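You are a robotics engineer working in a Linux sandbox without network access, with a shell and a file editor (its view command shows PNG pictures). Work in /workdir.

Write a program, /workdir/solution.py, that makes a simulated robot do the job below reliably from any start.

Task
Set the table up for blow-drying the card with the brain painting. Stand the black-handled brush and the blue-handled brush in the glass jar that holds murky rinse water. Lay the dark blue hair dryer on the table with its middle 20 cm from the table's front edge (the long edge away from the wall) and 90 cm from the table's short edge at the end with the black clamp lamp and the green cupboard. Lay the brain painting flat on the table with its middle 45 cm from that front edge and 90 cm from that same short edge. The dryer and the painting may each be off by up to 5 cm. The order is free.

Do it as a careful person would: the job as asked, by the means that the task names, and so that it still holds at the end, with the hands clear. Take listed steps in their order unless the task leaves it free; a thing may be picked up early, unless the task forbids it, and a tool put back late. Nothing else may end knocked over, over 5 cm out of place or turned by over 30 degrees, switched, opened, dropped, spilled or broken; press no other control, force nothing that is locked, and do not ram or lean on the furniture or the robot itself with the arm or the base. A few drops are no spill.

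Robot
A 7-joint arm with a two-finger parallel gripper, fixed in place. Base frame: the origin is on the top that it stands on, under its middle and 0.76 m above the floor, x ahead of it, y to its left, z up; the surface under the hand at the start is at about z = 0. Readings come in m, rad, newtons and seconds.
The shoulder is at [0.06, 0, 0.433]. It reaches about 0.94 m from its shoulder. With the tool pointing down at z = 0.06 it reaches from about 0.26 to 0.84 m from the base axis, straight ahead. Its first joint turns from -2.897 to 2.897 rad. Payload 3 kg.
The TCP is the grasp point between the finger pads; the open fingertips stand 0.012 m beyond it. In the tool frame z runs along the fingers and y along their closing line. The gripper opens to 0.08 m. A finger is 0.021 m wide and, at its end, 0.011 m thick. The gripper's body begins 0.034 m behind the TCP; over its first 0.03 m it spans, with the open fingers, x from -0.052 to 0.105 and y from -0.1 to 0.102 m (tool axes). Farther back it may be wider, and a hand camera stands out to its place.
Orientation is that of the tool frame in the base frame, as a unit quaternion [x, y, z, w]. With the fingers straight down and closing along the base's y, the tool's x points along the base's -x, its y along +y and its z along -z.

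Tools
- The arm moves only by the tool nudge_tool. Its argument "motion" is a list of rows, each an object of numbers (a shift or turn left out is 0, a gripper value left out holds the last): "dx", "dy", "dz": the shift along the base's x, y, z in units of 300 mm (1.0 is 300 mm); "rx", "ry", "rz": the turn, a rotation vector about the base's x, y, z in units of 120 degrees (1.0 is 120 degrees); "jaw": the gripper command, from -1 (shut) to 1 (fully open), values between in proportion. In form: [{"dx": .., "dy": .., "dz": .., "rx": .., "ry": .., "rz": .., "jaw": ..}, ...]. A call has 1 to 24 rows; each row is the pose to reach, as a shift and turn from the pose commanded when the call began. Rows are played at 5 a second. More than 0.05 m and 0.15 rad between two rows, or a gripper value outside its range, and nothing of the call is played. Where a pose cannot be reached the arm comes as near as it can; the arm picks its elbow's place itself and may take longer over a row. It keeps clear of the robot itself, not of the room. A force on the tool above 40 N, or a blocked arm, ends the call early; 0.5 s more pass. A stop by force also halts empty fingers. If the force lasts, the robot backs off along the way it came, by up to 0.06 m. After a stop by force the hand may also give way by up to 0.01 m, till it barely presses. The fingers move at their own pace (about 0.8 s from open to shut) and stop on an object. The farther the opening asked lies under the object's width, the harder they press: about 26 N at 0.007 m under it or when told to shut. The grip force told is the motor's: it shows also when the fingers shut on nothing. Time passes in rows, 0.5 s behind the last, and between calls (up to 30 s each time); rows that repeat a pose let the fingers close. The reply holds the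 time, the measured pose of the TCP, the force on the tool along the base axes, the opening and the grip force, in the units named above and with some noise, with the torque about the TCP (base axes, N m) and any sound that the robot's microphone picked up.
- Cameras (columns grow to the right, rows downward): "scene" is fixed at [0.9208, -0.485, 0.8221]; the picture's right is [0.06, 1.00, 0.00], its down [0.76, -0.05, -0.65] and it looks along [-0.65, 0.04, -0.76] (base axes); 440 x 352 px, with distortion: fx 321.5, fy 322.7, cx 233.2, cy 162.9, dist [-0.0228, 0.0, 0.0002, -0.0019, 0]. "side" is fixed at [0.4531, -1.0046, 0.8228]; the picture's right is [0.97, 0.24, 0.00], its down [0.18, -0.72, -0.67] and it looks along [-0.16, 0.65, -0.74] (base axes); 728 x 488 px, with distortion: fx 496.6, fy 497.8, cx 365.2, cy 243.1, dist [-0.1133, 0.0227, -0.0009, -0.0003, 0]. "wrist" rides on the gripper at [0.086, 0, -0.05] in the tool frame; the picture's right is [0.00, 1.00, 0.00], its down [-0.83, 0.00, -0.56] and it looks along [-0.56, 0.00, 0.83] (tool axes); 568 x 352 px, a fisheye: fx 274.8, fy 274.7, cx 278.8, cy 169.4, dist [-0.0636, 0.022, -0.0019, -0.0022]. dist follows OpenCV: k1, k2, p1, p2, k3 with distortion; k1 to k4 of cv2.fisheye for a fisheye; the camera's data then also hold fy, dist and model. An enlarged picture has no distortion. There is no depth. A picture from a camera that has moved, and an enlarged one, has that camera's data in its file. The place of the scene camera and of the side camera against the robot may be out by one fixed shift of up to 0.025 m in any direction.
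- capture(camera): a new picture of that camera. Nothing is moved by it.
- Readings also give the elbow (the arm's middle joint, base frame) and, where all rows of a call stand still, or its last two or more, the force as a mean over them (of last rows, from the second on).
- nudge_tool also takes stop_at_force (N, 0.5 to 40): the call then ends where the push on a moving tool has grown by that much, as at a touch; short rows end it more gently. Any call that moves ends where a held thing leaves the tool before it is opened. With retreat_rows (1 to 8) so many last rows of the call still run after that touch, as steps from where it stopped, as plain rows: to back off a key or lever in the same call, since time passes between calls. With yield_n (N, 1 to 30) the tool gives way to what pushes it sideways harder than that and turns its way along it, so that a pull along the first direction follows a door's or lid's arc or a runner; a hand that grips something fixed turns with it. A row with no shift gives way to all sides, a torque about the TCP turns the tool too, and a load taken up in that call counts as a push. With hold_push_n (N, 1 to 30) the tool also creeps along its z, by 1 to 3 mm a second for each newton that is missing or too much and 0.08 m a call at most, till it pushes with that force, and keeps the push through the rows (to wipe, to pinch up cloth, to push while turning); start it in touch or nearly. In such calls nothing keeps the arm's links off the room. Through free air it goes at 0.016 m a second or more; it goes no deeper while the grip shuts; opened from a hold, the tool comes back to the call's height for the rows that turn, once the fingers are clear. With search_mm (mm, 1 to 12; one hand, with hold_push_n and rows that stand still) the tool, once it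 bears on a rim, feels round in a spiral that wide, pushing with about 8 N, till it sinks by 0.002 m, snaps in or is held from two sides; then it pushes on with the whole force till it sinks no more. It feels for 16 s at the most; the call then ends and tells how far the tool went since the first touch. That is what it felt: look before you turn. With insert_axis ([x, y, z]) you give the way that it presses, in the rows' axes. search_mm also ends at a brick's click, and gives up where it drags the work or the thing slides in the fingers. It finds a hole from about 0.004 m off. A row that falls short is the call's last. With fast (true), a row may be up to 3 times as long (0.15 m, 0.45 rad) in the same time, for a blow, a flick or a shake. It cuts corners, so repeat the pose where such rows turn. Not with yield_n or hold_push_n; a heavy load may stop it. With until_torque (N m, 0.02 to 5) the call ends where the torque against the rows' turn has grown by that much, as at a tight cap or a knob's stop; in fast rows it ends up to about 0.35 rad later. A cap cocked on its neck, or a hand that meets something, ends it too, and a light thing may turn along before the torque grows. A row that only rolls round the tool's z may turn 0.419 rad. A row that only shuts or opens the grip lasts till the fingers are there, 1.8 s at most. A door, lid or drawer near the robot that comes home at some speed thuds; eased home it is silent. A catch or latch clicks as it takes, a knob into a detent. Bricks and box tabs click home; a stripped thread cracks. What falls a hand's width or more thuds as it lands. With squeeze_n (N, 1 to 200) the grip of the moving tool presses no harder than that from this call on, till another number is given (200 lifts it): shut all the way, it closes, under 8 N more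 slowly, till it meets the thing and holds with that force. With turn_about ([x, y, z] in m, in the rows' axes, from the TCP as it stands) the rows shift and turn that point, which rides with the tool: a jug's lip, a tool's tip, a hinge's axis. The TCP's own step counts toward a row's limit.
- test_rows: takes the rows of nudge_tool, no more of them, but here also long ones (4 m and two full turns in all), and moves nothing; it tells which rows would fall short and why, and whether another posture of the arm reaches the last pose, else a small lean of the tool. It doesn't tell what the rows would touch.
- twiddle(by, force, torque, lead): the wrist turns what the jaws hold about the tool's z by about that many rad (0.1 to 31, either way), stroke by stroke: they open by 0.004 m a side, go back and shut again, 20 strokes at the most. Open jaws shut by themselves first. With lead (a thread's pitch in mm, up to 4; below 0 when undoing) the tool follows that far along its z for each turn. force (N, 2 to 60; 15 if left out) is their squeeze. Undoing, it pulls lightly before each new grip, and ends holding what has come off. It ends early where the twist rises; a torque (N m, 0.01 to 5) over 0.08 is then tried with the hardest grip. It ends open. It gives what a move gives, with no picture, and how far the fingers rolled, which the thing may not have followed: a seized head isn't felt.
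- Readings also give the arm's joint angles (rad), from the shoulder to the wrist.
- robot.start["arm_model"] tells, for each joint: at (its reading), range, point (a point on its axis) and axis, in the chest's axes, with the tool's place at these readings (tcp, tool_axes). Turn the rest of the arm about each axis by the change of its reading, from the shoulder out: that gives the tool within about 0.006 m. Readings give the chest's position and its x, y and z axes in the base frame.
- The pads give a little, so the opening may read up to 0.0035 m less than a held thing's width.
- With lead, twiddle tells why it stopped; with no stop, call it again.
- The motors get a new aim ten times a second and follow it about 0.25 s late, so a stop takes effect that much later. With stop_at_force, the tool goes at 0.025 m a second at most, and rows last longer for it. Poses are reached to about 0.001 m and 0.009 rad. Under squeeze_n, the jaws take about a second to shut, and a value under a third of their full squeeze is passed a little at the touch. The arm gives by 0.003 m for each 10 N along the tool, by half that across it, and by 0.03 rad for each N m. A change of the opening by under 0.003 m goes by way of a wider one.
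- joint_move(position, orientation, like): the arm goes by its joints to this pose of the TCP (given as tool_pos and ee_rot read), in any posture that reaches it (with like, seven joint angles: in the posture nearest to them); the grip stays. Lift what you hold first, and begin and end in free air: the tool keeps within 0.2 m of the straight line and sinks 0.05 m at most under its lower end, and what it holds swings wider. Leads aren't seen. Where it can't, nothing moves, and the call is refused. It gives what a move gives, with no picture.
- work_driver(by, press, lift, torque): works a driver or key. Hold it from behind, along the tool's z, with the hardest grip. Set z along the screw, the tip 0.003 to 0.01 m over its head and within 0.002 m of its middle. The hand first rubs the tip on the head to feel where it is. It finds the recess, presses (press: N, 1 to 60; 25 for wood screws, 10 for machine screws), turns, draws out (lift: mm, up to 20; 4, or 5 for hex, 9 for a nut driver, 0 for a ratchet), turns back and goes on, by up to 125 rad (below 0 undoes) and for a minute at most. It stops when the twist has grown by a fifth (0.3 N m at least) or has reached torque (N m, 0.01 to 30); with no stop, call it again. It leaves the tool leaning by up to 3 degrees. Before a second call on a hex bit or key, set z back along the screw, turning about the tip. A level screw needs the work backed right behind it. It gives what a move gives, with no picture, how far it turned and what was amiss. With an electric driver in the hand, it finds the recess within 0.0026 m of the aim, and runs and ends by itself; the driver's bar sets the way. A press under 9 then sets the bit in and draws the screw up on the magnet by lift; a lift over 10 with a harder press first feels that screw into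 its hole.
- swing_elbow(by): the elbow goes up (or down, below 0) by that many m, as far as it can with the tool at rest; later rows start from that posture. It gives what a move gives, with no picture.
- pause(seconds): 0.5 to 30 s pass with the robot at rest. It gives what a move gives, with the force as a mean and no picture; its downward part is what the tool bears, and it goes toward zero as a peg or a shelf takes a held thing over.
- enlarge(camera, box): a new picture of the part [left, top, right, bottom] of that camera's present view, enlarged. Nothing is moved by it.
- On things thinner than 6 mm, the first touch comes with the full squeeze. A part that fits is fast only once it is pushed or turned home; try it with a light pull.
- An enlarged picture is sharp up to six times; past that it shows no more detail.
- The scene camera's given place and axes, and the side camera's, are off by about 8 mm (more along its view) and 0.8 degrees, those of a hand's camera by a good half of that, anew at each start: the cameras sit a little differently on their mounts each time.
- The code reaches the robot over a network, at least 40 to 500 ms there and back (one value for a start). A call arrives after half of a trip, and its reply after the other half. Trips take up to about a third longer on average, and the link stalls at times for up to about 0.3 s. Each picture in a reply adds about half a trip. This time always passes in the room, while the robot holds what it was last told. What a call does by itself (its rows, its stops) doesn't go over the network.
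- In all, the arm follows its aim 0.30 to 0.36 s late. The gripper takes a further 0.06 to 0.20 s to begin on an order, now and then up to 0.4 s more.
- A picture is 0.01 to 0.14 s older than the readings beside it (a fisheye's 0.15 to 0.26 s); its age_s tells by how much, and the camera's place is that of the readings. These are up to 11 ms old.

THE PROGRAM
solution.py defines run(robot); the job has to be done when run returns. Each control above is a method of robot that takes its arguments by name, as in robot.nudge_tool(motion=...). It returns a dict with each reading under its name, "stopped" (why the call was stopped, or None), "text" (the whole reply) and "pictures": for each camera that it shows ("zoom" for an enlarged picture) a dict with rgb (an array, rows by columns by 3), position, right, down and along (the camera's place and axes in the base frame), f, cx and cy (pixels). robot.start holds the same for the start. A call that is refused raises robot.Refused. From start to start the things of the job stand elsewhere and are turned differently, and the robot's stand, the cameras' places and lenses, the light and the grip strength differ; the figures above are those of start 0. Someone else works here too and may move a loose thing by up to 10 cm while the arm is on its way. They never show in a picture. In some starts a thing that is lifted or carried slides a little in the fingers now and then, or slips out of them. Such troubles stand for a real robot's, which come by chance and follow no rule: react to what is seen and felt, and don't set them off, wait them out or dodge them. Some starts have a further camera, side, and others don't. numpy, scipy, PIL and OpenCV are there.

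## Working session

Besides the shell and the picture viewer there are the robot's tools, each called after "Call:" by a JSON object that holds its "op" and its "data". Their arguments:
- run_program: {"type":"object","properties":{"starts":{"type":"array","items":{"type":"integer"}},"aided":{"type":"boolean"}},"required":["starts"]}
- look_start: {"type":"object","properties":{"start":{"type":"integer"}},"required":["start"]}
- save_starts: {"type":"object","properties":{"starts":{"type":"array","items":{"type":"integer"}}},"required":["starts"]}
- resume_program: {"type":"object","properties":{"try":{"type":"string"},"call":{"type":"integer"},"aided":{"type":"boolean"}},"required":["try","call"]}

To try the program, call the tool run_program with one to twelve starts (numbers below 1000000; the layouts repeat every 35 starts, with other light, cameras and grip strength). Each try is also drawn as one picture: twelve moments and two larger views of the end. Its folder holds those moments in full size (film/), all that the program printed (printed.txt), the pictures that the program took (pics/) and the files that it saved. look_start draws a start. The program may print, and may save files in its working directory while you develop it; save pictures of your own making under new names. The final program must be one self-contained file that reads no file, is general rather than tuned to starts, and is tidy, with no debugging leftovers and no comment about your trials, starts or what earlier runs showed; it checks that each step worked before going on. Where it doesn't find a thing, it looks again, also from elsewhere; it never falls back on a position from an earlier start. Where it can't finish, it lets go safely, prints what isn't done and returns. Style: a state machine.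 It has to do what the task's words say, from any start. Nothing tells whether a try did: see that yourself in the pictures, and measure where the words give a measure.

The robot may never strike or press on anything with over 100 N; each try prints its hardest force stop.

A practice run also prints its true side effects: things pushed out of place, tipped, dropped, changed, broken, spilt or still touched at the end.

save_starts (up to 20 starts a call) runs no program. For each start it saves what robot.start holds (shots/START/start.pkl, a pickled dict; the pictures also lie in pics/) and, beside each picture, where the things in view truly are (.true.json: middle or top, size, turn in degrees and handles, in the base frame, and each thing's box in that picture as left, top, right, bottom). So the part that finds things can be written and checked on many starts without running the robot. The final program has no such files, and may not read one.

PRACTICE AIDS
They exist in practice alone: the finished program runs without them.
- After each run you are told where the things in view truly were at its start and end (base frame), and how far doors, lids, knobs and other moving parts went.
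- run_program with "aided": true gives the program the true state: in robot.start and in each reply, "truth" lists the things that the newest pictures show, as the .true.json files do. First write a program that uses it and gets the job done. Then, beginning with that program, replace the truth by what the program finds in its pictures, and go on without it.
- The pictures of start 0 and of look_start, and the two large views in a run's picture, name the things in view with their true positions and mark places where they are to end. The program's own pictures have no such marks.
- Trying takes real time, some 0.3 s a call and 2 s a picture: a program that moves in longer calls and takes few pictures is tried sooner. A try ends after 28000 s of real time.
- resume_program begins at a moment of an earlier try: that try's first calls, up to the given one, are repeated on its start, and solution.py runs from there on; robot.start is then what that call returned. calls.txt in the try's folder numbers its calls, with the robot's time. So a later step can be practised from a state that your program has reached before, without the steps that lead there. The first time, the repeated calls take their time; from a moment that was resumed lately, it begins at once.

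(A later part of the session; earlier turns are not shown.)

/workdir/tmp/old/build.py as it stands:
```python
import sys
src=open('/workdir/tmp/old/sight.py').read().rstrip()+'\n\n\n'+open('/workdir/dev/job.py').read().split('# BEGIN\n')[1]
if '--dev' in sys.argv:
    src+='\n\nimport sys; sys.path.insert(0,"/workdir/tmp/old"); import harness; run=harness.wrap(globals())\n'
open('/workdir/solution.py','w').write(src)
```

```bash
cd /workdir && cat dev/job.py | head -700
```

```text
from sight import *
# BEGIN
DOWN = np.diag([-1.0, 1.0, -1.0])
CAMERA = np.array([0.086, 0.0, -0.05])
CAMERA_TILT = np.radians(30)
PINCH = np.array([0.0, 0.0, 0.009])
OPEN, BRUSH_OPENING = 0.08, 0.026
FETCH_OPENINGS = (0.018, 0.012, 0.007)
PINCH_ROLL = np.radians(15)
LIMB_RADIUS, EASY_REACH = 0.07, 0.78
FOREARM = ((0.0, 0.0), (0.0, 0.06), (0.07, 0.06), (0.13, 0.04), (0.19, 0.015), (0.25, 0.0), (0.31, 0.0), (0.37, 0.0))
HAND = np.array([[(-0.02, -0.103, -0.075), (0.02, 0.103, -0.034)],
                 [(-0.028, -0.1, -0.12), (0.028, 0.1, -0.075)],
                 [(-0.043, -0.08, -0.11), (0.043, 0.08, -0.06)],
                 [(-0.054, -0.03, -0.083), (-0.02, 0.03, -0.047)],
                 [(0.02, -0.014, -0.085), (0.112, 0.014, -0.051)],
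                 [(-0.045, -0.045, -0.23), (0.045, 0.045, -0.12)]])
FINGER = np.array([[(-0.0105, 0.0, -0.015), (0.0105, 0.013, 0.012)],
                   [(-0.0105, 0.0, -0.034), (0.0105, 0.026, -0.015)]])
PLATE = np.array([(-0.19, -0.11, 0.07), (0.125, -0.11, 0.07), (0.125, 0.195, 0.07), (-0.19, 0.195, 0.07)])
COLUMN = np.array([(0.06, 0.0, z, 0.09) for z in np.linspace(0.14, 0.45, 6)])
NOTHING = np.zeros((0, 4))


class Failure(Exception):
    """A step did not work out."""


def combinations(*ranges):
    return np.array(list(itertools.product(*ranges)), float).T


def tool(yaw, tilt=0.0, flip=0.0, roll=0.0):
    """Tool rotations with the fingers tilted from straight down towards the yaw; the camera trails unless flipped."""
    yaw, tilt, flip, roll = np.broadcast_arrays(yaw, tilt, flip, roll)
    return Rotation.from_euler("ZXY", np.stack([yaw, roll, -tilt], -1)).as_matrix() @ about_z(np.pi * flip) @ DOWN


def spheres(start, end, radius, count):
    """A row of spheres (x, y, z, radius), the form in which all obstacles are kept."""
    return np.column_stack([np.linspace(start, end, count), np.broadcast_to(radius, count)])


def placed(shape, position, rotation):
    """A shape of spheres at a pose, or at each of an array of poses."""
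    centres = position[..., None, :] + shape[:, :3] @ np.swapaxes(rotation, -1, -2)
    return np.concatenate([centres, np.broadcast_to(shape[:, 3:], (*centres.shape[:-1], 1))], -1)


def as_seen(shape, sighting):
    return placed(shape, sighting.place, about_z(sighting.yaw))


def gap(shapes, obstacles):
    """The least distance of each shape from the obstacles."""
    flat = shapes.reshape(-1, 4)
    distances = (cdist(flat[:, :3], obstacles[:, :3]) - obstacles[:, 3]).min(1, initial=1.0) - flat[:, 3]
    return distances.reshape(shapes.shape[:-1]).min(-1, initial=1.0)


def hand_gap(positions, rotations, boxes, obstacles):
    """The least distance of the hand's boxes from the obstacles, at each pose."""
    local = (obstacles[..., :3] - positions[..., None, :]) @ rotations
    distances = [np.linalg.norm(local - local.clip(low, high), axis=-1) for low, high in boxes]
    return (np.min(distances, 0) - obstacles[..., 3]).min(-1, initial=1.0)


def hand_height(positions, rotations, boxes):
    """The height of the lowest corner of the hand's boxes, at each pose."""
    return positions[:, 2] + (boxes * rotations[:, None, None, 2]).min(2).sum(2).min(1)


def finger_boxes(opening):
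    finger = FINGER + [0.0, opening / 2, 0.0]
    return np.concatenate([finger, np.sort(finger * [1, -1, 1], 1)])


def hand_boxes(opening):
    return np.concatenate([HAND, finger_boxes(opening)])


def pinching(spots, rotations, opening):
    """Tool positions with the fingertips on the table, on either side of a brush that lies at the spot."""
    corners = combinations((-0.008, 0.008), (-opening / 2 - 0.008, opening / 2 + 0.008), [0.013])
    height = -(rotations[..., 2, :] @ corners).min(-1, keepdims=True)
    return spots * FLAT + 0.004 * UP + (height - 0.004) / rotations[..., 2, 2:] * rotations[..., 2]


def looking_over(positions, rotations):
    """Tool positions from which the wrist camera sees the whole of a brush that is to be pinched."""
    return positions + 0.13 * UP + 0.05 * rotations[..., 0] * FLAT


class Kinematics:
    """The arm's model, for arrays of postures."""

    def __init__(self, start):
        model = start["arm_model"]
        chest, frame = np.array(start["chest position"]), np.array(start["chest axes"])
        self.zero = np.array(model["at"])
        self.low, self.high = np.array(model["range"]).T
        self.pivots = chest + model["point"] @ frame
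        self.axes = unit(model["axis"] @ frame)
        self.tcp = chest + model["tcp"] @ frame
        self.tool = Rotation.from_matrix((model["tool_axes"] @ frame).T).as_matrix()

    def forward(self, joints):
        rotation, shift = np.tile(np.eye(3), (len(joints), 1, 1)), np.zeros((len(joints), 3))
        pivots, axes = [], []
        for pivot, axis, angle in zip(self.pivots, self.axes, (joints - self.zero).T):
            pivots.append(rotation @ pivot + shift)
            axes.append(rotation @ axis)
            rotation = rotation @ Rotation.from_rotvec(angle[:, None] * axis).as_matrix()
            shift = pivots[-1] - rotation @ pivot
        return rotation @ self.tcp + shift, rotation @ self.tool, np.stack(pivots, 1), np.stack(axes, 1)

    def solve(self, positions, rotations, joints, steps=30):
        """Postures near the given ones that reach the poses, and whether they do."""
        low, high = self.low + 0.06, self.high - 0.06
        for _ in range(steps):
            at, facing, pivots, axes = self.forward(joints)
            error = np.hstack([positions - at, 0.3 * Rotation.from_matrix(rotations @ facing.mT).as_rotvec()])
            jacobian = np.concatenate([np.cross(axes, at[:, None] - pivots), 0.3 * axes], 2)
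            for _ in range(2):
                step = (jacobian @ np.linalg.solve(jacobian.mT @ jacobian + 3e-4 * np.eye(6), error[..., None]))[..., 0]
                jacobian = jacobian * ~((joints <= low) & (step < 0) | (joints >= high) & (step > 0))[..., None]
            joints = np.clip(joints + step / np.maximum(np.abs(step).max(1, keepdims=True) / 0.4, 1), low, high)
        return joints, np.linalg.norm(error, axis=1) < 0.002

    def seeds(self, positions, rotations, swing):
        """Elbow-up postures that face the poses, with the elbow swung aside."""
        azimuth = np.arctan2(*(positions - self.pivots[0]).T[1::-1])
        yaw = np.arctan2(-rotations[:, 0, 1], rotations[:, 1, 1])
        middle = (self.low[6] + self.high[6]) / 2
        return np.column_stack(np.broadcast_arrays(
            azimuth - 0.8 * swing, 0.4, swing, 1.8, 0.0, 0.8, middle + wrap(azimuth - yaw - middle)))

    def strain(self, joints):
        """A cost for being near a joint's limit, stretched out or swung aside."""
        room = np.minimum(joints - self.low, self.high - joints)
        return 3 * (0.3 - room).clip(0).sum(1) + 2 * (0.8 - joints[:, 3]).clip(0) + 0.3 * np.abs(joints[:, 2])

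    def limbs(self, joints):
        """Spheres along the arm: the wide elbow, the forearm with its bulge on one side, and the wrist."""
        at, facing, pivots, axes = self.forward(joints)
        centres = np.stack([pivots[:, 2] - 0.06 * axes[:, 2],
                            *(pivots[:, 3] + side * axes[:, 3] for side in (-0.045, 0.045)),
                            *(pivots[:, 5] - back * axes[:, 4] + side * axes[:, 5] for back, side in FOREARM),
                            *(at - back * facing[:, :, 2] for back in (0.1, 0.17, 0.23))], 1)
        return np.concatenate([centres, np.full((*centres.shape[:2], 1), LIMB_RADIUS)], -1)


class Arm:
    """The robot's motions, with its latest readings."""

    def __init__(self, robot):
        self.robot = robot
        self.read(robot.start)

    def read(self, reply):
        self.position = np.array(reply["tool_pos"])
        self.rotation = Rotation.from_quat(reply["ee_rot"]).as_matrix()
        self.joints = np.array(reply["joint angles"])
        self.opening = reply["opening"]
        self.at_rest = False
        return reply.get("stopped")

    def play(self, position, rotation, step, **options):
        """Move along a straight line; the reason if the motion was stopped."""
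        shift, turn = position - self.position, Rotation.from_matrix(rotation @ self.rotation.T).as_rotvec()
        count = int(max(np.linalg.norm(shift) / step, np.linalg.norm(turn) / (4 * step))) + 1
        row = np.concatenate([shift / 0.3, turn / np.radians(120)]) / count
        for done in range(0, count, 22):
            rows = np.minimum(np.arange(1, min(count - done, 22) + 3), min(count - done, 22))[:, None] * row
            motion = [dict(zip(("dx", "dy", "dz", "rx", "ry", "rz"), values)) for values in rows.tolist()]
            stopped = self.read(self.robot.nudge_tool(motion=motion, **options))
            if stopped:
                return stopped
        return None

    def move(self, position, rotation=None, step=0.03, **options):
        stopped = self.play(position, self.rotation if rotation is None else rotation, step, **options)
        if stopped or np.linalg.norm(position - self.position) > 0.015:
            raise Failure(f"a motion ended early ({stopped or 'out of reach'})")

    def feel(self, position, force, slack, step=0.012):
        """Move gently till the position or a touch; a touch that comes early is felt for a second time."""
        for _ in range(2):
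            self.play(position, self.rotation, step, stop_at_force=force)
            if np.linalg.norm(position - self.position) < slack:
                return
        raise Failure("the hand met something on its way")

    def touch_down(self, position):
        """Set the fingertips on the table, which they should meet at the position."""
        if self.position[2] > position[2] + 0.015:
            self.feel(position + 0.012 * UP, 4, 0.004)
        self.feel(position - 0.003 * UP, 3, 0.0055, step=0.001)

    def swing(self, position, rotation, joints):
        stopped = self.read(self.robot.joint_move(
            position=position.tolist(), orientation=Rotation.from_matrix(rotation).as_quat().tolist(),
            like=joints.tolist()))
        if stopped:
            raise Failure(f"a motion ended early ({stopped})")

    def grip(self, opening):
        """Set the opening, a second time if a stop has halted the fingers."""
        for _ in range(2):
            if not self.read(self.robot.nudge_tool(motion=[{"jaw": 2 * opening / OPEN - 1}] * 3)):
                return

    def settle(self):
        if not self.at_rest:
            self.read(self.robot.pause(seconds=0.5))
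        self.at_rest = True


class Eyes:
    """The wrist and scene cameras, corrected by their errors of pose once these are known."""

    def __init__(self, robot, arm):
        self.robot, self.arm = robot, arm
        self.wrist_error = self.scene_error = np.zeros(6)

    def shoot(self, zoom=False):
        """A wrist picture with the hand's state."""
        self.arm.settle()
        if zoom:
            lens = self.robot.start["pictures"]["wrist"]
            box = np.tile([lens["cx"], lens["cy"]], 2) + lens["f"] * np.array([-0.55, -0.55, 0.55, 0.45])
            picture = self.robot.enlarge(camera="wrist", box=box.astype(int).tolist())["pictures"]["zoom"]
        else:
            picture = self.robot.capture(camera="wrist")["pictures"]["wrist"]
        return picture, self.arm.position, self.arm.rotation, self.arm.opening

    def develop(self, shot):
        view = View(shot[0], self.wrist_error)
        view.hide_own_hand(*shot[1:])
        return view

    def wrist(self, zoom=False):
        return self.develop(self.shoot(zoom))

    def overview(self):
        return View(self.robot.start["pictures"]["scene"], self.scene_error)

    def scene(self, centre, radius):
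        """The scene camera's enlarged view of a region, without the hand and its nearer finger."""
        self.arm.settle()
        whole = self.overview()
        pixel, half = whole.pixels(centre[None])[0], whole.lens["f"] * radius / np.linalg.norm(centre - whole.place)
        box = np.concatenate([pixel - half, pixel + half]).clip(0, np.tile(whole.rgb.shape[1::-1], 2))
        reply = self.robot.enlarge(camera="scene", box=box.astype(int).tolist())
        view = View(reply["pictures"]["zoom"], self.scene_error)
        side = np.sign((view.place - self.arm.position) @ self.arm.rotation[:, 1])
        for low, high in np.concatenate([HAND, (FINGER + [0.0, self.arm.opening / 2, 0.0]) * [1, side, 1]]):
            view.hide(self.arm.position + combinations(*zip(low, high)).T @ self.arm.rotation.T)
        return view


@dataclass
class Table:
    """Its frame runs from the corner at the lamp's end along the front edge (x) and towards the wall (y)."""
    corner: np.ndarray
    yaw: float

    def point(self, local):
        return self.corner + local @ about_z(self.yaw).T

    def local(self, points):
        return (points - self.corner) @ about_z(self.yaw)


DRYER_GOAL, CARD_GOAL = np.array([0.90, 0.20, 0.0]), np.array([0.90, 0.45, 0.0])
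DRYER_MIDDLE = np.array([0.0, -0.065, 0.0])
DRYER_GRIP = np.array([-0.033, 0.0, BARREL_HEIGHT])
WALL_SIDE = ((0.85, 0.1), (0.85, 0.27), (0.81, 0.44), (0.745, 0.62), (0.745, 0.75))
LAMP_HEAD = ((0.44, 0.685, 0.42), (0.54, 0.685, 0.42))


def brush_shape(brush, radius):
    return spheres((brush.butt, 0.0, 0.004), (brush.tip, 0.0, 0.004), radius, 32)


def dryer_shape(side):
    x = np.linspace(-0.1, 0.085, 14)
    barrel = spheres((x[0], 0, 0), (x[-1], 0, 0), np.interp(x, BARREL_X, BARREL_RADIUS) + 0.001, len(x))
    return np.vstack([barrel, spheres(*DRYER_HANDLE, 0.02, 7)]) * [1, side, 1, 1] + [0, 0, BARREL_HEIGHT, 0]


class Scene:
    """What has been seen of the table and the things on it; None or absent where a thing has not been found."""

    def __init__(self):
        self.table = self.jar = self.dryer = self.card = None
        self.lying, self.standing, self.cord = {}, {}, NOTHING

    def fixtures(self):
        """The robot's plate and column, and the lamps and things along the wall."""
        rows = [COLUMN, *(spheres(a, b, 0.03, 12) for a, b in zip(PLATE, np.roll(PLATE, 1, 0)))]
        if self.table:
            rows += [spheres(*self.table.point([(0.2, *row), (1.4, *row)]), 0.1, 16) for row in WALL_SIDE]
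            rows.append(spheres(*self.table.point(LAMP_HEAD), 0.07, 4))
        return np.vstack(rows)

    def jar_spheres(self):
        if not self.jar:
            return NOTHING
        rim = np.column_stack([JAR_MOUTH * heading(CIRCLE) + (JAR_HEIGHT - 0.005) * UP, np.full(len(CIRCLE), 0.005)])
        return np.vstack([rim, spheres(0 * UP, 0.07 * UP, JAR_RADIUS, 6)]) + [*self.jar.place, 0]

    def standing_spheres(self):
        return np.vstack([NOTHING, *(spheres(*ends, 0.005, 20) for ends in self.standing.values())])

    def dryer_spheres(self):
        return as_seen(dryer_shape(self.dryer.side), self.dryer) if self.dryer else NOTHING

    def lying_spheres(self, brushes, radius):
        return np.vstack([NOTHING, *(as_seen(brush_shape(brush, radius), self.lying[brush]) for brush in brushes)])
< truncated lines 321-469 >
...None]
        rotations = tool(yaw, slant + off - CAMERA_TILT)
        positions = spot - distance * sight - rotations @ CAMERA
        return self.best_path(choices, 4 * np.abs(off), [positions], [rotations], OPEN, self.scene.obstacles(), 0.04)

    def snagging(self, positions, rotations, opening):
        """A cost for fingers that come near the dryer's cord."""
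        return 5 * ramp(hand_gap(positions, rotations, finger_boxes(opening), self.scene.cord), 0.006, 0.0)

    def brush_grasp(self, brush, with_dryer=True):
        """A pen grip near the butt, so that the bristles can reach the bottom of the jar."""
        seen = self.scene.lying[brush]
        flip, tilt, skew, reach = choices = combinations(
            (0, 1), np.radians([10, 18, 0]), np.radians([0, -15, 15]), (0.036, 0.045, 0.056, 0.07))
        rotations = tool(seen.yaw + skew, tilt, flip)
        spots = seen.place + (brush.butt + reach)[:, None] * heading(seen.yaw)
        grasps = pinching(spots, rotations, BRUSH_OPENING)
        costs = (6 * np.abs(tilt - np.radians(8)) + 4 * np.abs(skew) + 40 * np.abs(reach - 0.25 * brush.length)
                 + self.snagging(grasps, rotations, BRUSH_OPENING))
        positions = [looking_over(grasps, rotations), *(grasps + rise * UP for rise in (0.13, 0.08, 0.04, 0.0))]
        obstacles = self.scene.obstacles(with_dryer)
        return self.best_path(choices, costs, positions, [rotations] * 5, BRUSH_OPENING, obstacles)

    def brush_draws(self, brush):
        """The best shifts of a lying brush to where it can be grasped, clear of the cord, and their costs."""
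        scene, seen = self.scene, self.scene.lying[brush]
        way, distance = combinations(CIRCLE[::2], (0.05, 0.09, 0.13, 0.17))
        shifts = distance[:, None] * heading(seen.yaw + way)
        swept = placed(brush_shape(brush, 0.01), seen.place + np.linspace(0, shifts, 6, axis=1), about_z(seen.yaw))
        room = gap(swept, np.vstack([scene.obstacles(), scene.flat_spheres(but=brush)]))
        slack = gap(swept, scene.cord)
        across = scene.table.local(swept[:, -1, :, :3])[..., 1]
        free = ((room[:, 1:].min(1) > np.minimum(0.0, room[:, 0])) & (slack[:, -1] > 0.01)
                & (across.min(1) > 0.03) & (across.max(1) < 0.55))
        grips = seen.place + (brush.butt + 0.045) * heading(seen.yaw) + shifts
        free &= self.can_pinch(grips, tool(seen.yaw)) | self.can_pinch(grips, tool(seen.yaw, flip=1))
        reach = np.linalg.norm(swept[:, -1, 0, :3] - self.kinematics.pivots[0], axis=1)
        costs = (6 * distance + 30 * (reach - 0.84).clip(0) + ramp(slack[:, -1], 0.03, 0.01)
                 + 3 * ramp(slack[:, 1:], 0.005, 0.0).mean(1) * np.abs(np.sin(way)))
        best = np.flatnonzero(free)[np.argsort(costs[free])[:10]]
        return costs[best], shifts[best]

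    def brush_fetch(self, brush):
        """Pinch the brush and draw it along the table: by the thick of its handle, unless the cord may lie on that."""
        seen = self.scene.lying[brush]
        draw_costs, draws = self.brush_draws(brush)
        if not len(draws):
            return None
        draw, flip, tilt, roll, along = choices = combinations(
            range(len(draws)), (0, 1), np.radians([0, -10, 10, -20, 20, -35, 35]),
            np.radians([0, -10, 10, -14, 14, -18, 18]),
            (0.0, -0.015, 0.03, -0.045, brush.butt + 0.04, brush.butt + 0.02))
        shifts = draws[draw.astype(int)]
        rotations = tool(seen.yaw, tilt, flip, roll)
        grasps = pinching(seen.place + along[:, None] * heading(seen.yaw), rotations, FETCH_OPENINGS[0])
        track = np.linspace(grasps, grasps + shifts, 3)
        costs = (draw_costs[draw.astype(int)] + 2 * np.abs(tilt) + np.abs(roll) * (8 + 400 * np.abs(along))
                 + 15 * np.abs(along) + 3 * (np.abs(roll) > PINCH_ROLL)
                 + 1.5 * (along < FERRULE[0]) * self.scene.touches_cord(brush)
                 + self.snagging(grasps, rotations, FETCH_OPENINGS[0]))
        positions = [looking_over(grasps, rotations), grasps + 0.13 * UP, *track, track[-1] + 0.13 * UP]
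        return self.best_path(choices, costs, positions, [rotations] * 6, BRUSH_OPENING, self.scene.obstacles())

    def insertion(self, hold, jar, camera):
        """Down over the jar, into it and away, with the held brush side-on to the scene camera and in its sight."""
        scene = self.scene
        yaw, lean, aside, depth = choices = combinations(
            CIRCLE, np.radians([15, 5, 25]), (0.0, -0.013, 0.013), (0.018, 0.035, 0.05))
        rotations = tool(yaw, np.arcsin(hold.direction[2]) + lean - np.pi / 2, hold.direction[0] > 0)
        above = jar + aside[:, None] * heading(yaw + np.pi / 2) + 0.135 * UP - rotations @ hold.tip
        inside = above + 0.045 * np.tan(lean)[:, None] * heading(yaw) + (depth - 0.135)[:, None] * UP
        away = inside - 0.09 * rotations[:, :, 2]
        crowding = np.min([gap(placed(hold.spheres(), position, rotations), scene.standing_spheres())
                           for position in np.linspace(above, inside, 6)], 0)
        sight = np.vstack([spheres(spot, spot + 0.3 * unit(camera - spot), 0.0, 12)
                           for spot in jar + np.outer((0.1, 0.16, 0.22), UP)])
        side_on = np.abs(heading(yaw + np.pi / 2) @ unit((camera - jar) * FLAT))
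        others = [scene.table.point(DRYER_GOAL), *(seen.place for seen in (scene.dryer, *scene.lying.values()) if seen)]
        overhang = cdist(jar - 0.07 * heading(yaw), others).min(1)
        costs = (3 * np.abs(lean - np.radians(15)) + 20 * np.abs(aside) + 40 * depth + 2 * ramp(crowding, 0.004, -0.006)
                 + 3 * ramp(hand_gap(above, rotations, HAND, sight), 0.035, 0.0) + 2 * ramp(side_on, 0.75, 0.2)
                 + ramp(overhang, 0.25, 0.1))
        positions = [above + 0.05 * UP, above, (above + inside) / 2, inside, away, away + 0.05 * UP]
        return self.best_path(choices, costs, positions, [rotations] * 6, BRUSH_OPENING, scene.obstacles())

    def dryer_grasps(self, stations, tilts, most_back):
        """Grips on the barrel, as deep as the palm allows, if that is deep enough: costs, positions and rotations."""
        seen = self.scene.dryer
        along, flip, tilt, roll = combinations(
            stations, (0, 1), np.radians(tilts), np.radians([0, -12, 12, -24, 24, -34, 34, -43, 43, -50, 50]))
        rotations = tool(seen.yaw, tilt, flip, roll)
        positions, back = seen.place + along[:, None] * heading(seen.yaw) + BARREL_HEIGHT * UP, 0.0
        for _ in range(2):
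            overlap = np.maximum(0.001 - hand_gap(positions, rotations, HAND, self.scene.dryer_spheres()),
                                 (hand_height(positions, rotations, HAND) - 0.007) / rotations[:, 2, 2])
            positions, back = positions - overlap[:, None] * rotations[:, :, 2], back + overlap
        fit = (back < most_back) & (hand_height(positions, rotations, hand_boxes(OPEN)) > 0.003)
        return (3 * np.abs(roll) - tilt + 100 * (back - 0.007).clip(0))[fit], positions[fit], rotations[fit]

    def dryer_carries(self, hindered, turning):
        """Ways to carry the dryer to its goal, or else aside from the grasps it hinders: costs, and poses along each.

        Each goes up and in from the edge of the arm's reach, across and down. Turning points the handle, and with it
        the cord, away from the card's goal. Next to flat things the turn comes late, lest the cord sweep over them.
        """
        scene, table, seen = self.scene, self.scene.table, self.scene.dryer
        shape = dryer_shape(seen.side)
        spots = [DRYER_GOAL]
        if hindered:
            spots += list(combinations(np.arange(0.6, 1.11, 0.07), np.arange(0.12, 0.45, 0.07), [0.0]).T)
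        present = wrap(seen.yaw - table.yaw - seen.side * np.radians(81))
        spot, handle, lift = combinations(
            range(len(spots)), np.radians(np.arange(-180, 46, 15)) if turning else [present], (0.05, 0.13, 0.22))
        turn = handle - present
        end = table.point(np.array(spots)[spot.astype(int)]) - about_z(seen.yaw + turn) @ (seen.side * DRYER_MIDDLE)
        end = end + about_z(seen.yaw + turn) @ DRYER_GRIP * FLAT
        start = seen.place + about_z(seen.yaw) @ DRYER_GRIP * FLAT
        outward = start - self.kinematics.pivots[0] * FLAT
        drawn = start - np.clip(np.linalg.norm(outward) - EASY_REACH, 0.0, 0.06) * unit(outward)
        track = [np.tile(start, (len(end), 1)), *(np.linspace(drawn, end, 7) + lift[:, None] * UP), end]
        handle_end = scene.dryer_spheres()[-1:]
        lateness = 2 if gap(handle_end, scene.flat_spheres()) < 0.06 else 1
        turns = np.outer(turn, [0.0, *np.linspace(0, 1, 7) ** lateness, 1.0])
        places = np.stack(track, 1) - about_z(seen.yaw + turns) @ DRYER_GRIP * FLAT
        bodies = placed(shape, places, about_z(seen.yaw + turns))
        across = table.local(bodies[:, -1, :, :3])[..., 1]
        room = gap(bodies, np.vstack([scene.jar_spheres(), scene.standing_spheres()]))
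        free = room[:, 1:].min(1) > np.minimum(0.03, room[:, 0] - 0.005)
        free &= (across.min(1) > 0.05) & (across.max(1) < 0.5) & (gap(bodies[:, -1], scene.flat_spheres()) > 0)
        for grasp in hindered:
            free &= hand_gap(grasp.positions[-1], grasp.rotations[-1], hand_boxes(OPEN), bodies[:, -1]) > 0.04
        costs = (1.2 * (np.abs(handle) - 0.4).clip(0) + 0.3 * np.abs(turn) + 25 * lift + 4 * (spot > 0)
                 + 3 * np.linalg.norm(end - start, axis=1))
        return costs[free], places[free], turns[free]

    def dryer_drags(self):
        """Ways to draw a far dryer along the table into easy reach, in the same form as the carries."""
        seen = self.scene.dryer
        x, y, _ = seen.place + about_z(seen.yaw) @ DRYER_GRIP - self.kinematics.pivots[0]
        excess, off = np.hypot(x, y) - EASY_REACH, np.radians([0, -25, 25, -50, 50])
        places = np.linspace(seen.place, seen.place - (excess + 0.04) * heading(np.arctan2(y, x) + off), 9, axis=1)
        room = gap(placed(dryer_shape(seen.side), places, about_z(seen.yaw)), self.scene.obstacles(with_dryer=False))
        free = (room.min(1) > np.minimum(0.02, room[:, 0] - 0.005)) & (excess > -0.02)
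        return np.abs(off)[free], places[free], np.zeros(places.shape[:2])[free]

    def dryer_move(self, hindered, turning):
        """Carry the dryer with a deep grip on its waist; where the arm cannot, drag it nearer with a shallow one."""
        deep = self.dryer_grasps([DRYER_GRIP[0]], (15, 8, 0), 0.007)
        shallow = self.dryer_grasps((DRYER_GRIP[0], -0.015), (30, 15, 0, -10, -20), 0.024)
        return (self.dryer_path(*deep, *self.dryer_carries(hindered, turning))
                or self.dryer_path(*shallow, *self.dryer_drags()))

    def dryer_path(self, grasp_costs, grasps, grasp_rotations, carry_costs, places, turns):
        """Down to one of the grips, along one of the carries, and away."""
        if not len(grasp_costs) or not len(carry_costs):
            return None
        grasp, carry = choices = combinations(range(len(grasp_costs)), np.argsort(carry_costs)[:150]).astype(int)
        rotations = list((about_z(turns[carry]) @ grasp_rotations[grasp, None]).swapaxes(0, 1))
        offsets = about_z(turns[carry]) @ (grasps[grasp] - self.scene.dryer.place)[:, None, :, None]
        positions = list((places[carry] + offsets[..., 0]).swapaxes(0, 1))
        hover, away = (positions[k] - 0.16 * rotations[k][:, :, 2] for k in (0, -1))
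        return self.best_path(choices, grasp_costs[grasp] + carry_costs[carry], [hover, *positions, away],
                              [rotations[0], *rotations, rotations[-1]], OPEN, self.scene.obstacles(with_dryer=False))

    def card_slide(self):
        """Slide the card by two opposite corners; where the arm cannot, by any part of it, with a narrow hand."""
        corner, off = combinations(np.radians([45, 135, 225, 315]), np.radians([0, -12, 12]))
        yaw, tilt, flip, offset = combinations(CIRCLE, np.radians([0, 15, 25, 35]), (0, 1), (0.0, 0.03, -0.03))
        return (self.card_path(5 * np.abs(off), tool(self.scene.card.yaw + corner + off), 0.0, OPEN)
                or self.card_path(3 * tilt + 15 * np.abs(offset), tool(yaw, tilt, flip),
                                  offset[:, None] * heading(yaw), BRUSH_OPENING))

    def card_path(self, costs, rotations, offsets, opening):
        """Down onto the card, across to its goal and up."""
        place = self.scene.card.place
        start = pinching(place + offsets, rotations, opening) + 0.001 * UP
        end = start + self.scene.table.point(CARD_GOAL) - place
        positions = [start + 0.14 * UP, *np.linspace(start, end, 4), end + 0.14 * UP]
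        return self.best_path(np.full((1, len(costs)), opening), costs + self.snagging(start, rotations, opening),
                              positions, [rotations] * 6, opening, self.scene.obstacles())


class State(Enum):
    FIND_TABLE = auto()
    SURVEY = auto()
    CHOOSE = auto()
    FETCH_BRUSH = auto()
    GRASP_BRUSH = auto()
    AIM_BRUSH = auto()
    SHOW_BRUSH = auto()
    STAND_BRUSH = auto()
    GRASP_DRYER = auto()
    LAY_DRYER = auto()
    SLIDE_CARD = auto()
    RECOVER = auto()
    FINISH = auto()


TABLE_VIEWS = ((0.52, -0.14, 0), (0.52, -0.32, 90), (0.3, -0.4, -90), (0.1, -0.42, -135), (-0.05, -0.42, -90))
SURVEY_SPOTS = (((0.53, 0.15), (0.8, 0.12), (1.05, 0.2), (0.9, 0.46), (0.62, 0.45)),
                ((0.36, 0.12), (0.67, 0.2), (0.93, 0.12), (1.15, 0.4), (0.86, 0.34), (0.76, 0.56), (0.48, 0.4)))
CLEAR_HEIGHT = 0.26
TOLERANCE, LAST_TOLERANCE = 0.025, 0.045
MOST_FAILURES, MOST_CHOICES, MOST_AIMS, MOST_IDLE_SURVEYS = 20, 60, 6, 3


class Job:
    """One method for each state; each returns the next state or raises Failure."""

    def __init__(self, robot):
        self.robot = robot
        self.arm = Arm(robot)
        self.eyes = Eyes(robot, self.arm)
        self.scene = Scene()
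        self.planner = Planner(Kinematics(robot.start), self.arm, self.scene)
        self.direction = self.path = self.dip = self.brush = self.hold = None
        self.table_shots = []
        self.carrying_dryer = self.brush_shown = False
        self.failures = self.choices = self.aims = self.idle_surveys = self.dryer_lays = 0

    def travel(self, path):
        """Go through free air to the start of a path."""
        if path is None:
            raise Failure("the arm finds no pose for the next step")
        postures = self.planner.route(path.joints, self.hold)
        if len(postures):
            for position, rotation, joints in zip(*self.planner.kinematics.forward(postures)[:2], postures):
                self.arm.swing(position, rotation, joints)
        self.arm.swing(path.positions[0], path.rotations[0], path.joints)

    def face(self, spot, distance=0.37, yaws=CIRCLE, slant=0.0):
        """Point the wrist camera at a spot; False if it cannot be."""
```

Call:
{"op": "run_program", "data": {"starts": [432,433,434,435,436,437,438,439,440,441,442,443]}}

```text
start 432: the simulator could not run this start; take another

start 433: the simulator could not run this start; take another

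start 434: the simulator could not run this start; take another

start 435: the simulator could not run this start; take another

start 436: the simulator could not run this start; take another

start 437: the simulator could not run this start; take another

start 438: the simulator could not run this start; take another

start 439: the simulator could not run this start; take another

start 440: the simulator could not run this start; take another

start 441: the simulator could not run this start; take another

start 442: the simulator could not run this start; take another

start 443: the simulator could not run this start; take another
```

```bash
cd /workdir; df -h . /tmp; free -m; ps aux --sort=-%mem | head -8; ls -lt runs | head -20; du -sh runs tmp shots 2>/dev/null
```

```text
Filesystem      Size  Used Avail Use% Mounted on
/dev/vda        252G  7.6G   74G  10% /
/dev/vda        252G  7.6G   74G  10% /
               total        used        free      shared  buff/cache   available
Mem:            3987         351        3422          13         450        3635
Swap:              0           0           0
USER       PID %CPU %MEM    VSZ   RSS TTY      STAT START   TIME COMMAND
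root         1  0.5  0.3  63828 12592 ?        S<Ll 16:29   1:33 /process_api --firecracker-init --addr 0.0.0.0:2024 --max-ws-buffer-size 32768 --block-local-connections --log-vsock-port 5002 --control-vsock-port 5001 --listen-vsock-port 2024 --tcp-readiness-only --auth-required
agent     1558  0.0  0.1   5888  4880 ?        Ss   16:33   0:00 bash /dev/fd/3
agent     5537  0.0  0.1   7112  4196 ?        R    21:03   0:00 ps aux --sort=-%mem
agent     5538  0.0  0.0   7696  3252 ?        S    21:03   0:00 head -8
agent     5531  0.0  0.0   5888  3120 ?        S    21:03   0:00 bash /dev/fd/3
agent     5532  0.0  0.0   5628  2696 ?        S    21:03   0:00 bash /dev/fd/3
total 756
drwxr-xr-x 4 agent agent 4096 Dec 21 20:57 049_start436
drwxr-xr-x 4 agent agent 4096 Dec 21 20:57 049_start440
drwxr-xr-x 4 agent agent 4096 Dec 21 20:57 049_start443
drwxr-xr-x 4 agent agent 4096 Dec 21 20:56 049_start432
drwxr-xr-x 4 agent agent 4096 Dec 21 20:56 049_start439
drwxr-xr-x 4 agent agent 4096 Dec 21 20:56 049_start434
drwxr-xr-x 4 agent agent 4096 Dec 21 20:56 049_start441
drwxr-xr-x 4 agent agent 4096 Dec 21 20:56 049_start438
drwxr-xr-x 4 agent agent 4096 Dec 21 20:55 049_start442
drwxr-xr-x 4 agent agent 4096 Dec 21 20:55 049_start435
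drwxr-xr-x 4 agent agent 4096 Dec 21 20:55 049_start433
drwxr-xr-x 4 agent agent 4096 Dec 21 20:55 049_start437
drwxr-xr-x 4 agent agent 4096 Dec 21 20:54 048_start424
drwxr-xr-x 4 agent agent 4096 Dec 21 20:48 048_start422
drwxr-xr-x 4 agent agent 4096 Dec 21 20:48 048_start5
drwxr-xr-x 4 agent agent 4096 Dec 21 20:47 048_start425
drwxr-xr-x 4 agent agent 4096 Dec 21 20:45 048_start426
drwxr-xr-x 4 agent agent 4096 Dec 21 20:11 047_start422
drwxr-xr-x 4 agent agent 4096 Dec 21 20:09 047_start425
5.7G	runs
4.8M	tmp
323M	shots
```

```bash
cd /workdir && for d in runs/049_*; do echo $d; ls -la $d | tail -n +4; ls $d/pics | wc -l; ls $d/film | wc -l; cat $d/printed.txt 2>/dev/null | head; done 2>&1 | head -90
```

```text
runs/049_start432
drwxr-xr-x   2 agent agent 12288 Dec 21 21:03 .link
drwxr-xr-x   2 agent agent  4096 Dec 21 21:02 pics
-rw-r--r--   1 agent agent     0 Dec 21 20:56 printed.txt
-rw-r--r--   1 agent agent 82066 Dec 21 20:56 solution.py
70
ls: cannot access 'runs/049_start432/film': No such file or directory
0
runs/049_start433
drwxr-xr-x   2 agent agent 12288 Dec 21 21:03 .link
drwxr-xr-x   2 agent agent  4096 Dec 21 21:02 pics
-rw-r--r--   1 agent agent     0 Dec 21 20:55 printed.txt
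-rw-r--r--   1 agent agent 82066 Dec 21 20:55 solution.py
78
ls: cannot access 'runs/049_start433/film': No such file or directory
0
runs/049_start434
drwxr-xr-x   2 agent agent 12288 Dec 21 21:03 .link
drwxr-xr-x   2 agent agent  4096 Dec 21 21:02 pics
-rw-r--r--   1 agent agent     0 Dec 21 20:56 printed.txt
-rw-r--r--   1 agent agent 82066 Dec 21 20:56 solution.py
72
ls: cannot access 'runs/049_start434/film': No such file or directory
0
runs/049_start435
drwxr-xr-x   2 agent agent 12288 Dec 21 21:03 .link
drwxr-xr-x   2 agent agent  4096 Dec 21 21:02 pics
-rw-r--r--   1 agent agent     0 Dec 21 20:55 printed.txt
-rw-r--r--   1 agent agent 82066 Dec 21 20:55 solution.py
78
ls: cannot access 'runs/049_start435/film': No such file or directory
0
runs/049_start436
drwxr-xr-x   2 agent agent  4096 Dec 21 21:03 .link
drwxr-xr-x   2 agent agent  4096 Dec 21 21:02 pics
-rw-r--r--   1 agent agent   128 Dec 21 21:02 printed.txt
-rw-r--r--   1 agent agent 82066 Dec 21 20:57 solution.py
62
ls: cannot access 'runs/049_start436/film': No such file or directory
0
GRASP_BRUSH: a motion ended early (the arm was blocked (arm near the robot's body); the commanded pose is now the measured one)
runs/049_start437
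drwxr-xr-x   2 agent agent 12288 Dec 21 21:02 .link
drwxr-xr-x   2 agent agent  4096 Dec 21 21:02 pics
-rw-r--r--   1 agent agent   127 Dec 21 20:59 printed.txt
-rw-r--r--   1 agent agent 82066 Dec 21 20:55 solution.py
88
ls: cannot access 'runs/049_start437/film': No such file or directory
0
GRASP_BRUSH: a motion ended early (stopped in row 9: the held thing left the tool; the commanded pose is now the measured one)
runs/049_start438
drwxr-xr-x   2 agent agent 12288 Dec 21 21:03 .link
drwxr-xr-x   2 agent agent  4096 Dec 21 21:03 pics
-rw-r--r--   1 agent agent    68 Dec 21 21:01 printed.txt
-rw-r--r--   1 agent agent 82066 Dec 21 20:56 solution.py
94
ls: cannot access 'runs/049_start438/film': No such file or directory
0
GRASP_BRUSH: the fingers have not closed on the black-handled brush
runs/049_start439
drwxr-xr-x   2 agent agent 12288 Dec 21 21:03 .link
drwxr-xr-x   2 agent agent  4096 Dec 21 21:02 pics
-rw-r--r--   1 agent agent   127 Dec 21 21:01 printed.txt
-rw-r--r--   1 agent agent 82066 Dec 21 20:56 solution.py
72
ls: cannot access 'runs/049_start439/film': No such file or directory
0
GRASP_BRUSH: a motion ended early (stopped in row 9: the held thing left the tool; the commanded pose is now the measured one)
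runs/049_start440
drwxr-xr-x   2 agent agent  4096 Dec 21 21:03 .link
drwxr-xr-x   2 agent agent  4096 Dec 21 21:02 pics
-rw-r--r--   1 agent agent     0 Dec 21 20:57 printed.txt
-rw-r--r--   1 agent agent 82066 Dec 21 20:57 solution.py
68
ls: cannot access 'runs/049_start440/film': No such file or directory
0
runs/049_start441
drwxr-xr-x   2 agent agent 12288 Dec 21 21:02 .link
drwxr-xr-x   2 agent agent  4096 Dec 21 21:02 pics
-rw-r--r--   1 agent agent    67 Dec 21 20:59 printed.txt
-rw-r--r--   1 agent agent 82066 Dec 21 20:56 solution.py
86
ls: cannot access 'runs/049_start441/film': No such file or directory
0
GRASP_BRUSH: the fingers have not closed on the blue-handled brush
runs/049_start442
drwxr-xr-x   2 agent agent 12288 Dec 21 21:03 .link
drwxr-xr-x   2 agent agent  4096 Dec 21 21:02 pics
-rw-r--r--   1 agent agent    68 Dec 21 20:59 printed.txt
-rw-r--r--   1 agent agent 82066 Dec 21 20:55 solution.py
```

```bash
cd /workdir && for d in runs/049_*; do echo "== $d"; cat $d/printed.txt; done; ls runs/049_start436/pics | tail -70 | grep png | tr '\n' ' '
```

```text
== runs/049_start432
== runs/049_start433
== runs/049_start434
== runs/049_start435
== runs/049_start436
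GRASP_BRUSH: a motion ended early (the arm was blocked (arm near the robot's body); the commanded pose is now the measured one)
== runs/049_start437
GRASP_BRUSH: a motion ended early (stopped in row 9: the held thing left the tool; the commanded pose is now the measured one)
== runs/049_start438
GRASP_BRUSH: the fingers have not closed on the black-handled brush
== runs/049_start439
GRASP_BRUSH: a motion ended early (stopped in row 9: the held thing left the tool; the commanded pose is now the measured one)
== runs/049_start440
== runs/049_start441
GRASP_BRUSH: the fingers have not closed on the blue-handled brush
== runs/049_start442
GRASP_BRUSH: the fingers have not closed on the black-handled brush
== runs/049_start443
000_scene.png 000_side.png 000_wrist.png 003_wrist.png 008_wrist.png 013_wrist.png 017_wrist.png 020_wrist.png 024_wrist.png 027_wrist.png 033_wrist.png 034_zoom.png 038_wrist.png 039_zoom.png 042_wrist.png 043_zoom.png 047_wrist.png 048_zoom.png 052_wrist.png 053_zoom.png 058_wrist.png 059_zoom.png 064_zoom.png 069_zoom.png 077_zoom.png 083_wrist.png 100_zoom.png 104_zoom.png 112_zoom.png 117_zoom.png 124_zoom.png 
```

Call:
{"op": "run_program", "data": {"starts": [444]}}

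```text
start 444: the program ran to its end; ended at 431 s after 260 calls; force stops 0; side effects: none; picture: runs/050_start444/film.png
truly, at the start (base frame, m): flat brush middle [0.348, -0.506, 0.004], turned -127.0 degrees; rinse water jar middle [0.194, -0.472, 0.053], turned 67.0 degrees; round brush middle [0.351, -0.631, 0.004], turned 58.0 degrees; hair dryer middle [0.622, -0.512, 0.046], turned -138.0 degrees; work table front strip top [0.265, -0.654, 0.0], turned -45.0 degrees; brain painting middle [0.553, -0.32, 0.001]; paint-stained table middle top [0.439, -0.368, 0.0], turned -45.0 degrees; black lamp head middle [0.442, -0.039, 0.422], turned to -0.0 degrees (shut -25.0, open 40.0); burnt sienna paint pan middle [0.57, -0.178, 0.008], turned -43.0 degrees; lamp black paint pan middle [0.588, -0.195, 0.008], turned -43.0 degrees; sap green paint pan middle [0.552, -0.161, 0.008], turned -43.0 degrees; dryer heat switch middle [0.557, -0.527, 0.041], slid to 0.016 (shut 0.0, open 0.016); speckled paint box middle [0.561, -0.165, 0.009], turned -43.0 degrees; violet paint pan middle [0.534, -0.144, 0.008], turned -43.0 degrees; viridian paint pan middle [0.623, -0.228, 0.008], turned -43.0 degrees; indigo paint pan middle [0.516, -0.128, 0.008], turned -43.0 degrees
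truly, at the end (base frame, m): flat brush middle [0.208, -0.461, 0.088], turned -169.0 degrees; rinse water jar middle [0.194, -0.472, 0.053], turned 67.0 degrees; round brush middle [0.213, -0.468, 0.083], turned -166.0 degrees; hair dryer middle [0.388, -0.677, 0.046], turned -24.0 degrees; work table front strip top [0.265, -0.654, 0.0], turned -45.0 degrees; brain painting middle [0.566, -0.494, 0.001]; paint-stained table middle top [0.439, -0.368, 0.0], turned -45.0 degrees; cool shot button middle [0.422, -0.678, 0.031], slid to -0.0 (shut 0.0, open 0.004); dryer speed switch middle [0.433, -0.711, 0.045], slid to -0.0 (shut 0.0, open 0.016); dryer heat switch middle [0.428, -0.731, 0.041], slid to 0.016 (shut 0.0, open 0.016); dryer filter lid middle [0.52, -0.659, 0.047], turned to -0.0 degrees (shut 0.0, open 110.0)
truly, parts that move: black lamp head turns from -25 (shut) to 40 (open) degrees: -0 at the start, -0 to -0 on the way, -0 at the end; dryer heat switch slides from 0 (shut) to 16 (open) mm: 16 at the start, 16 to 16 on the way, 16 at the end; dryer speed switch slides from 0 (shut) to 16 (open) mm: -0 at the start, -0 to -0 on the way, -0 at the end; dryer filter lid turns from 0 (shut) to 110 (open) degrees: -0 at the start, -0 to -0 on the way, -0 at the end; cool shot button slides from 0 (shut) to 4 (open) mm: -0 at the start, -0 to -0 on the way, -0 at the end; white lamp head turns from -25 (shut) to 40 (open) degrees: -0 at the start, -0 to -0 on the way, -0 at the end
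Done.
```

```bash
cd /workdir && cat dev/build.py; sed -n 318,475p dev/job.py
```

```text
import sys
src=open('/workdir/dev/sight.py').read().rstrip()+'\n\n\n'+open('/workdir/dev/job.py').read().split('# BEGIN\n')[1]
if '--dev' in sys.argv:
    src+='\n\nimport sys; sys.path.insert(0,"/workdir/dev"); import harness; run=harness.wrap(globals())\n'
open('/workdir/solution.py','w').write(src)

    def lying_spheres(self, brushes, radius):
        return np.vstack([NOTHING, *(as_seen(brush_shape(brush, radius), self.lying[brush]) for brush in brushes)])

    def flat_spheres(self, but=None):
        """The room around the card and the lying brushes."""
        card = [*self.card.place, 0.07] if self.card else NOTHING
        return np.vstack([card, self.lying_spheres(self.lying.keys() - {but}, 0.04)])

    def touches_cord(self, brush):
        """Whether the cord lies at the brush, or where the fingers would come down beside it."""
        fingers = as_seen(np.array([[brush.butt + 0.045, 0.0, 0.004, 0.03]]), self.lying[brush])
        return gap(np.vstack([self.lying_spheres([brush], 0.016), fingers]), self.cord) < 0

    def obstacles(self, with_dryer=True):
        return np.vstack([self.fixtures(), self.jar_spheres(), self.standing_spheres(),
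                          self.dryer_spheres() if with_dryer else NOTHING])

    def dryer_is_placed(self, tolerance):
        if not self.dryer:
            return False
        middle = self.dryer.place + about_z(self.dryer.yaw) @ (self.dryer.side * DRYER_MIDDLE)
        return np.linalg.norm(self.table.local(middle) - DRYER_GOAL) < tolerance

    def card_is_placed(self, tolerance):
        return bool(self.card) and np.linalg.norm(self.table.local(self.card.place) - CARD_GOAL) < tolerance

    def remaining(self, tolerance):
        """The parts of the job that are not seen to be done."""
        parts = {f"the {brush.name} does not stand in the jar": brush in self.standing for brush in BRUSHES}
        parts["the hair dryer is not at its place"] = self.dryer_is_placed(tolerance)
        parts["the brain painting is not at its place"] = self.card_is_placed(tolerance)
        return [part for part, done in parts.items() if not done]


@dataclass
class Path:
    """Tool poses to pass through, the posture for the first, and the parameters that they were made from."""
    positions: np.ndarray
    rotations: np.ndarray
    joints: np.ndarray
    choice: np.ndarray


@dataclass
class Hold:
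    """A brush in the fingers: how far its tip is ahead of them, and in which direction of the tool's frame."""
    brush: Brush
    ahead: float
    direction: np.ndarray

    @property
    def tip(self):
        return PINCH + self.ahead * self.direction

    def spheres(self):
        return spheres(self.tip, self.tip - self.brush.length * self.direction, 0.005, 12)

    def sweep(self):
        """The room that the brush can take up if it swings and slides in the fingers."""
        return np.array([[*PINCH, self.ahead + 0.02]])


class Planner:
    """Chooses the cheapest of many candidate motions that the arm can make without touching anything."""

    def __init__(self, kinematics, arm, scene):
        self.kinematics, self.arm, self.scene = kinematics, arm, scene
        self.random = np.random.default_rng(0)
        self.variety = 0.0

    def clearance(self, joints, opening, obstacles):
        positions, rotations, _, _ = self.kinematics.forward(joints)
        limbs = self.kinematics.limbs(joints)
        return np.min([hand_gap(positions, rotations, hand_boxes(opening), obstacles), gap(limbs, obstacles),
                       hand_height(positions, rotations, HAND) + 0.003, limbs[..., 2].min(1) - LIMB_RADIUS], 0)

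    def can_pinch(self, spots, rotation):
        """Whether the arm could come to take a brush at each of the spots."""
        rotations = np.tile(rotation, (len(spots), 1, 1))
        positions = pinching(spots, rotations, BRUSH_OPENING)
        joints, reached = self.kinematics.solve(positions, rotations, self.kinematics.seeds(positions, rotations, 0.0))
        return reached & (self.clearance(joints, BRUSH_OPENING, self.scene.obstacles()) > 0.015)

    def best_path(self, choices, costs, positions, rotations, opening, obstacles, margin=0.008):
        """The positions and rotations are lists of waypoints, each with one entry per candidate."""
        positions, rotations = np.stack(positions, 1), np.stack(rotations, 1)
        costs = costs + self.variety * self.random.random(len(costs))
        order = np.argsort(costs)[:min(np.isfinite(costs).sum(), 2400)]
        best, lowest = None, np.inf
        for begin in range(0, len(order), 120):
            if costs[order[begin]] + 1 > lowest:
                break
            index, swing = combinations(order[begin:begin + 120], (0.0, -0.7, 0.7))
            index = index.astype(int)
            seeds = self.kinematics.seeds(positions[index, 0], rotations[index, 0], swing)
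            first = joints = self.kinematics.solve(positions[index, 0], rotations[index, 0], seeds)[0]
            strain = np.zeros(len(index))
            for k in range(positions.shape[1]):
                joints, reached = self.kinematics.solve(positions[index, k], rotations[index, k], joints, steps=8)
                free = reached & (self.clearance(joints, opening, obstacles) > margin)
                strain = np.maximum(strain, self.kinematics.strain(joints))
                index, first, joints, strain = index[free], first[free], joints[free], strain[free]
                if not len(index):
                    break
            else:
                total = costs[index] + strain + 0.15 * np.linalg.norm(first - self.arm.joints, axis=1)
                if total.min() < lowest:
                    lowest, pick = total.min(), index[total.argmin()]
                    best = Path(positions[pick], rotations[pick], first[total.argmin()], choices[:, pick])
        return best

    def carrying_room(self, hold, positions, rotations, obstacles):
        """The room around a brush on its way: it stays over the table, and no nearer to the jar than at the ends."""
        brush = placed(hold.spheres(), positions, rotations)
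        from_jar = gap(placed(hold.sweep(), positions, rotations), self.scene.jar_spheres())
        return np.min([gap(brush, obstacles), brush[..., 2].min(1) - 0.05,
                       self.scene.table.local(brush[..., :3].mean(1))[:, 1] + 0.02,
                       from_jar - min(from_jar[0], from_jar[-1], 0.04) + 0.04], 0)

    def route(self, goal, hold):
        """Postures from the present one to the goal, in a line that bulges away from obstacles if it has to."""
        line = np.linspace(self.arm.joints, goal, 17)
        positions, rotations, _, _ = self.kinematics.forward(line)
        bulge = np.sqrt(np.sin(np.linspace(0, np.pi, len(line))))[:, None]
        aside = (0, -0.08, 0.08, -0.16, 0.16)
        detours = combinations(aside, aside, (0, 0.06, 0.12, 0.2, -0.06)).T
        obstacles = self.scene.obstacles()
        best, widest = None, 0.005
        for detour in sorted(detours, key=np.linalg.norm):
            joints = line
            if detour.any():
                joints, _ = self.kinematics.solve(positions + bulge * detour, rotations, line, steps=8)
            at, facing, _, _ = self.kinematics.forward(joints)
            room = np.minimum(self.clearance(joints, self.arm.opening, obstacles),
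                              hand_height(at, facing, hand_boxes(OPEN)) - 0.06)
            if hold:
                room = np.minimum(room, self.carrying_room(hold, at, facing, obstacles))
            if room[1:-1].min() > widest:
                widest = room[1:-1].min()
                stride = int(np.clip(14 / (np.abs(goal - line[0]).max() + 0.01), 2, 4 if detour.any() else 16))
                best = joints[stride:-1:stride]
            if best is not None and widest > min(0.04, room[0], room[-1]) - 0.005:
                break
        if best is None:
            raise Failure("there is no free way for the arm")
        return best

    def viewpoint(self, spot, distance, yaws, slant):
        """A pose from which the wrist camera looks at the spot, about that far off the vertical."""
        yaw, off = choices = combinations(yaws, np.radians([0, -15, 15, -30, 30]))
        sight = heading(yaw) * np.sin(slant + off)[:, None] - UP * np.cos(slant + off)[:, None]
        rotations = tool(yaw, slant + off - CAMERA_TILT)
        positions = spot - distance * sight - rotations @ CAMERA
        return self.best_path(choices, 4 * np.abs(off), [positions], [rotations], OPEN, self.scene.obstacles(), 0.04)

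    def snagging(self, positions, rotations, opening):
        """A cost for fingers that come near the dryer's cord."""
```

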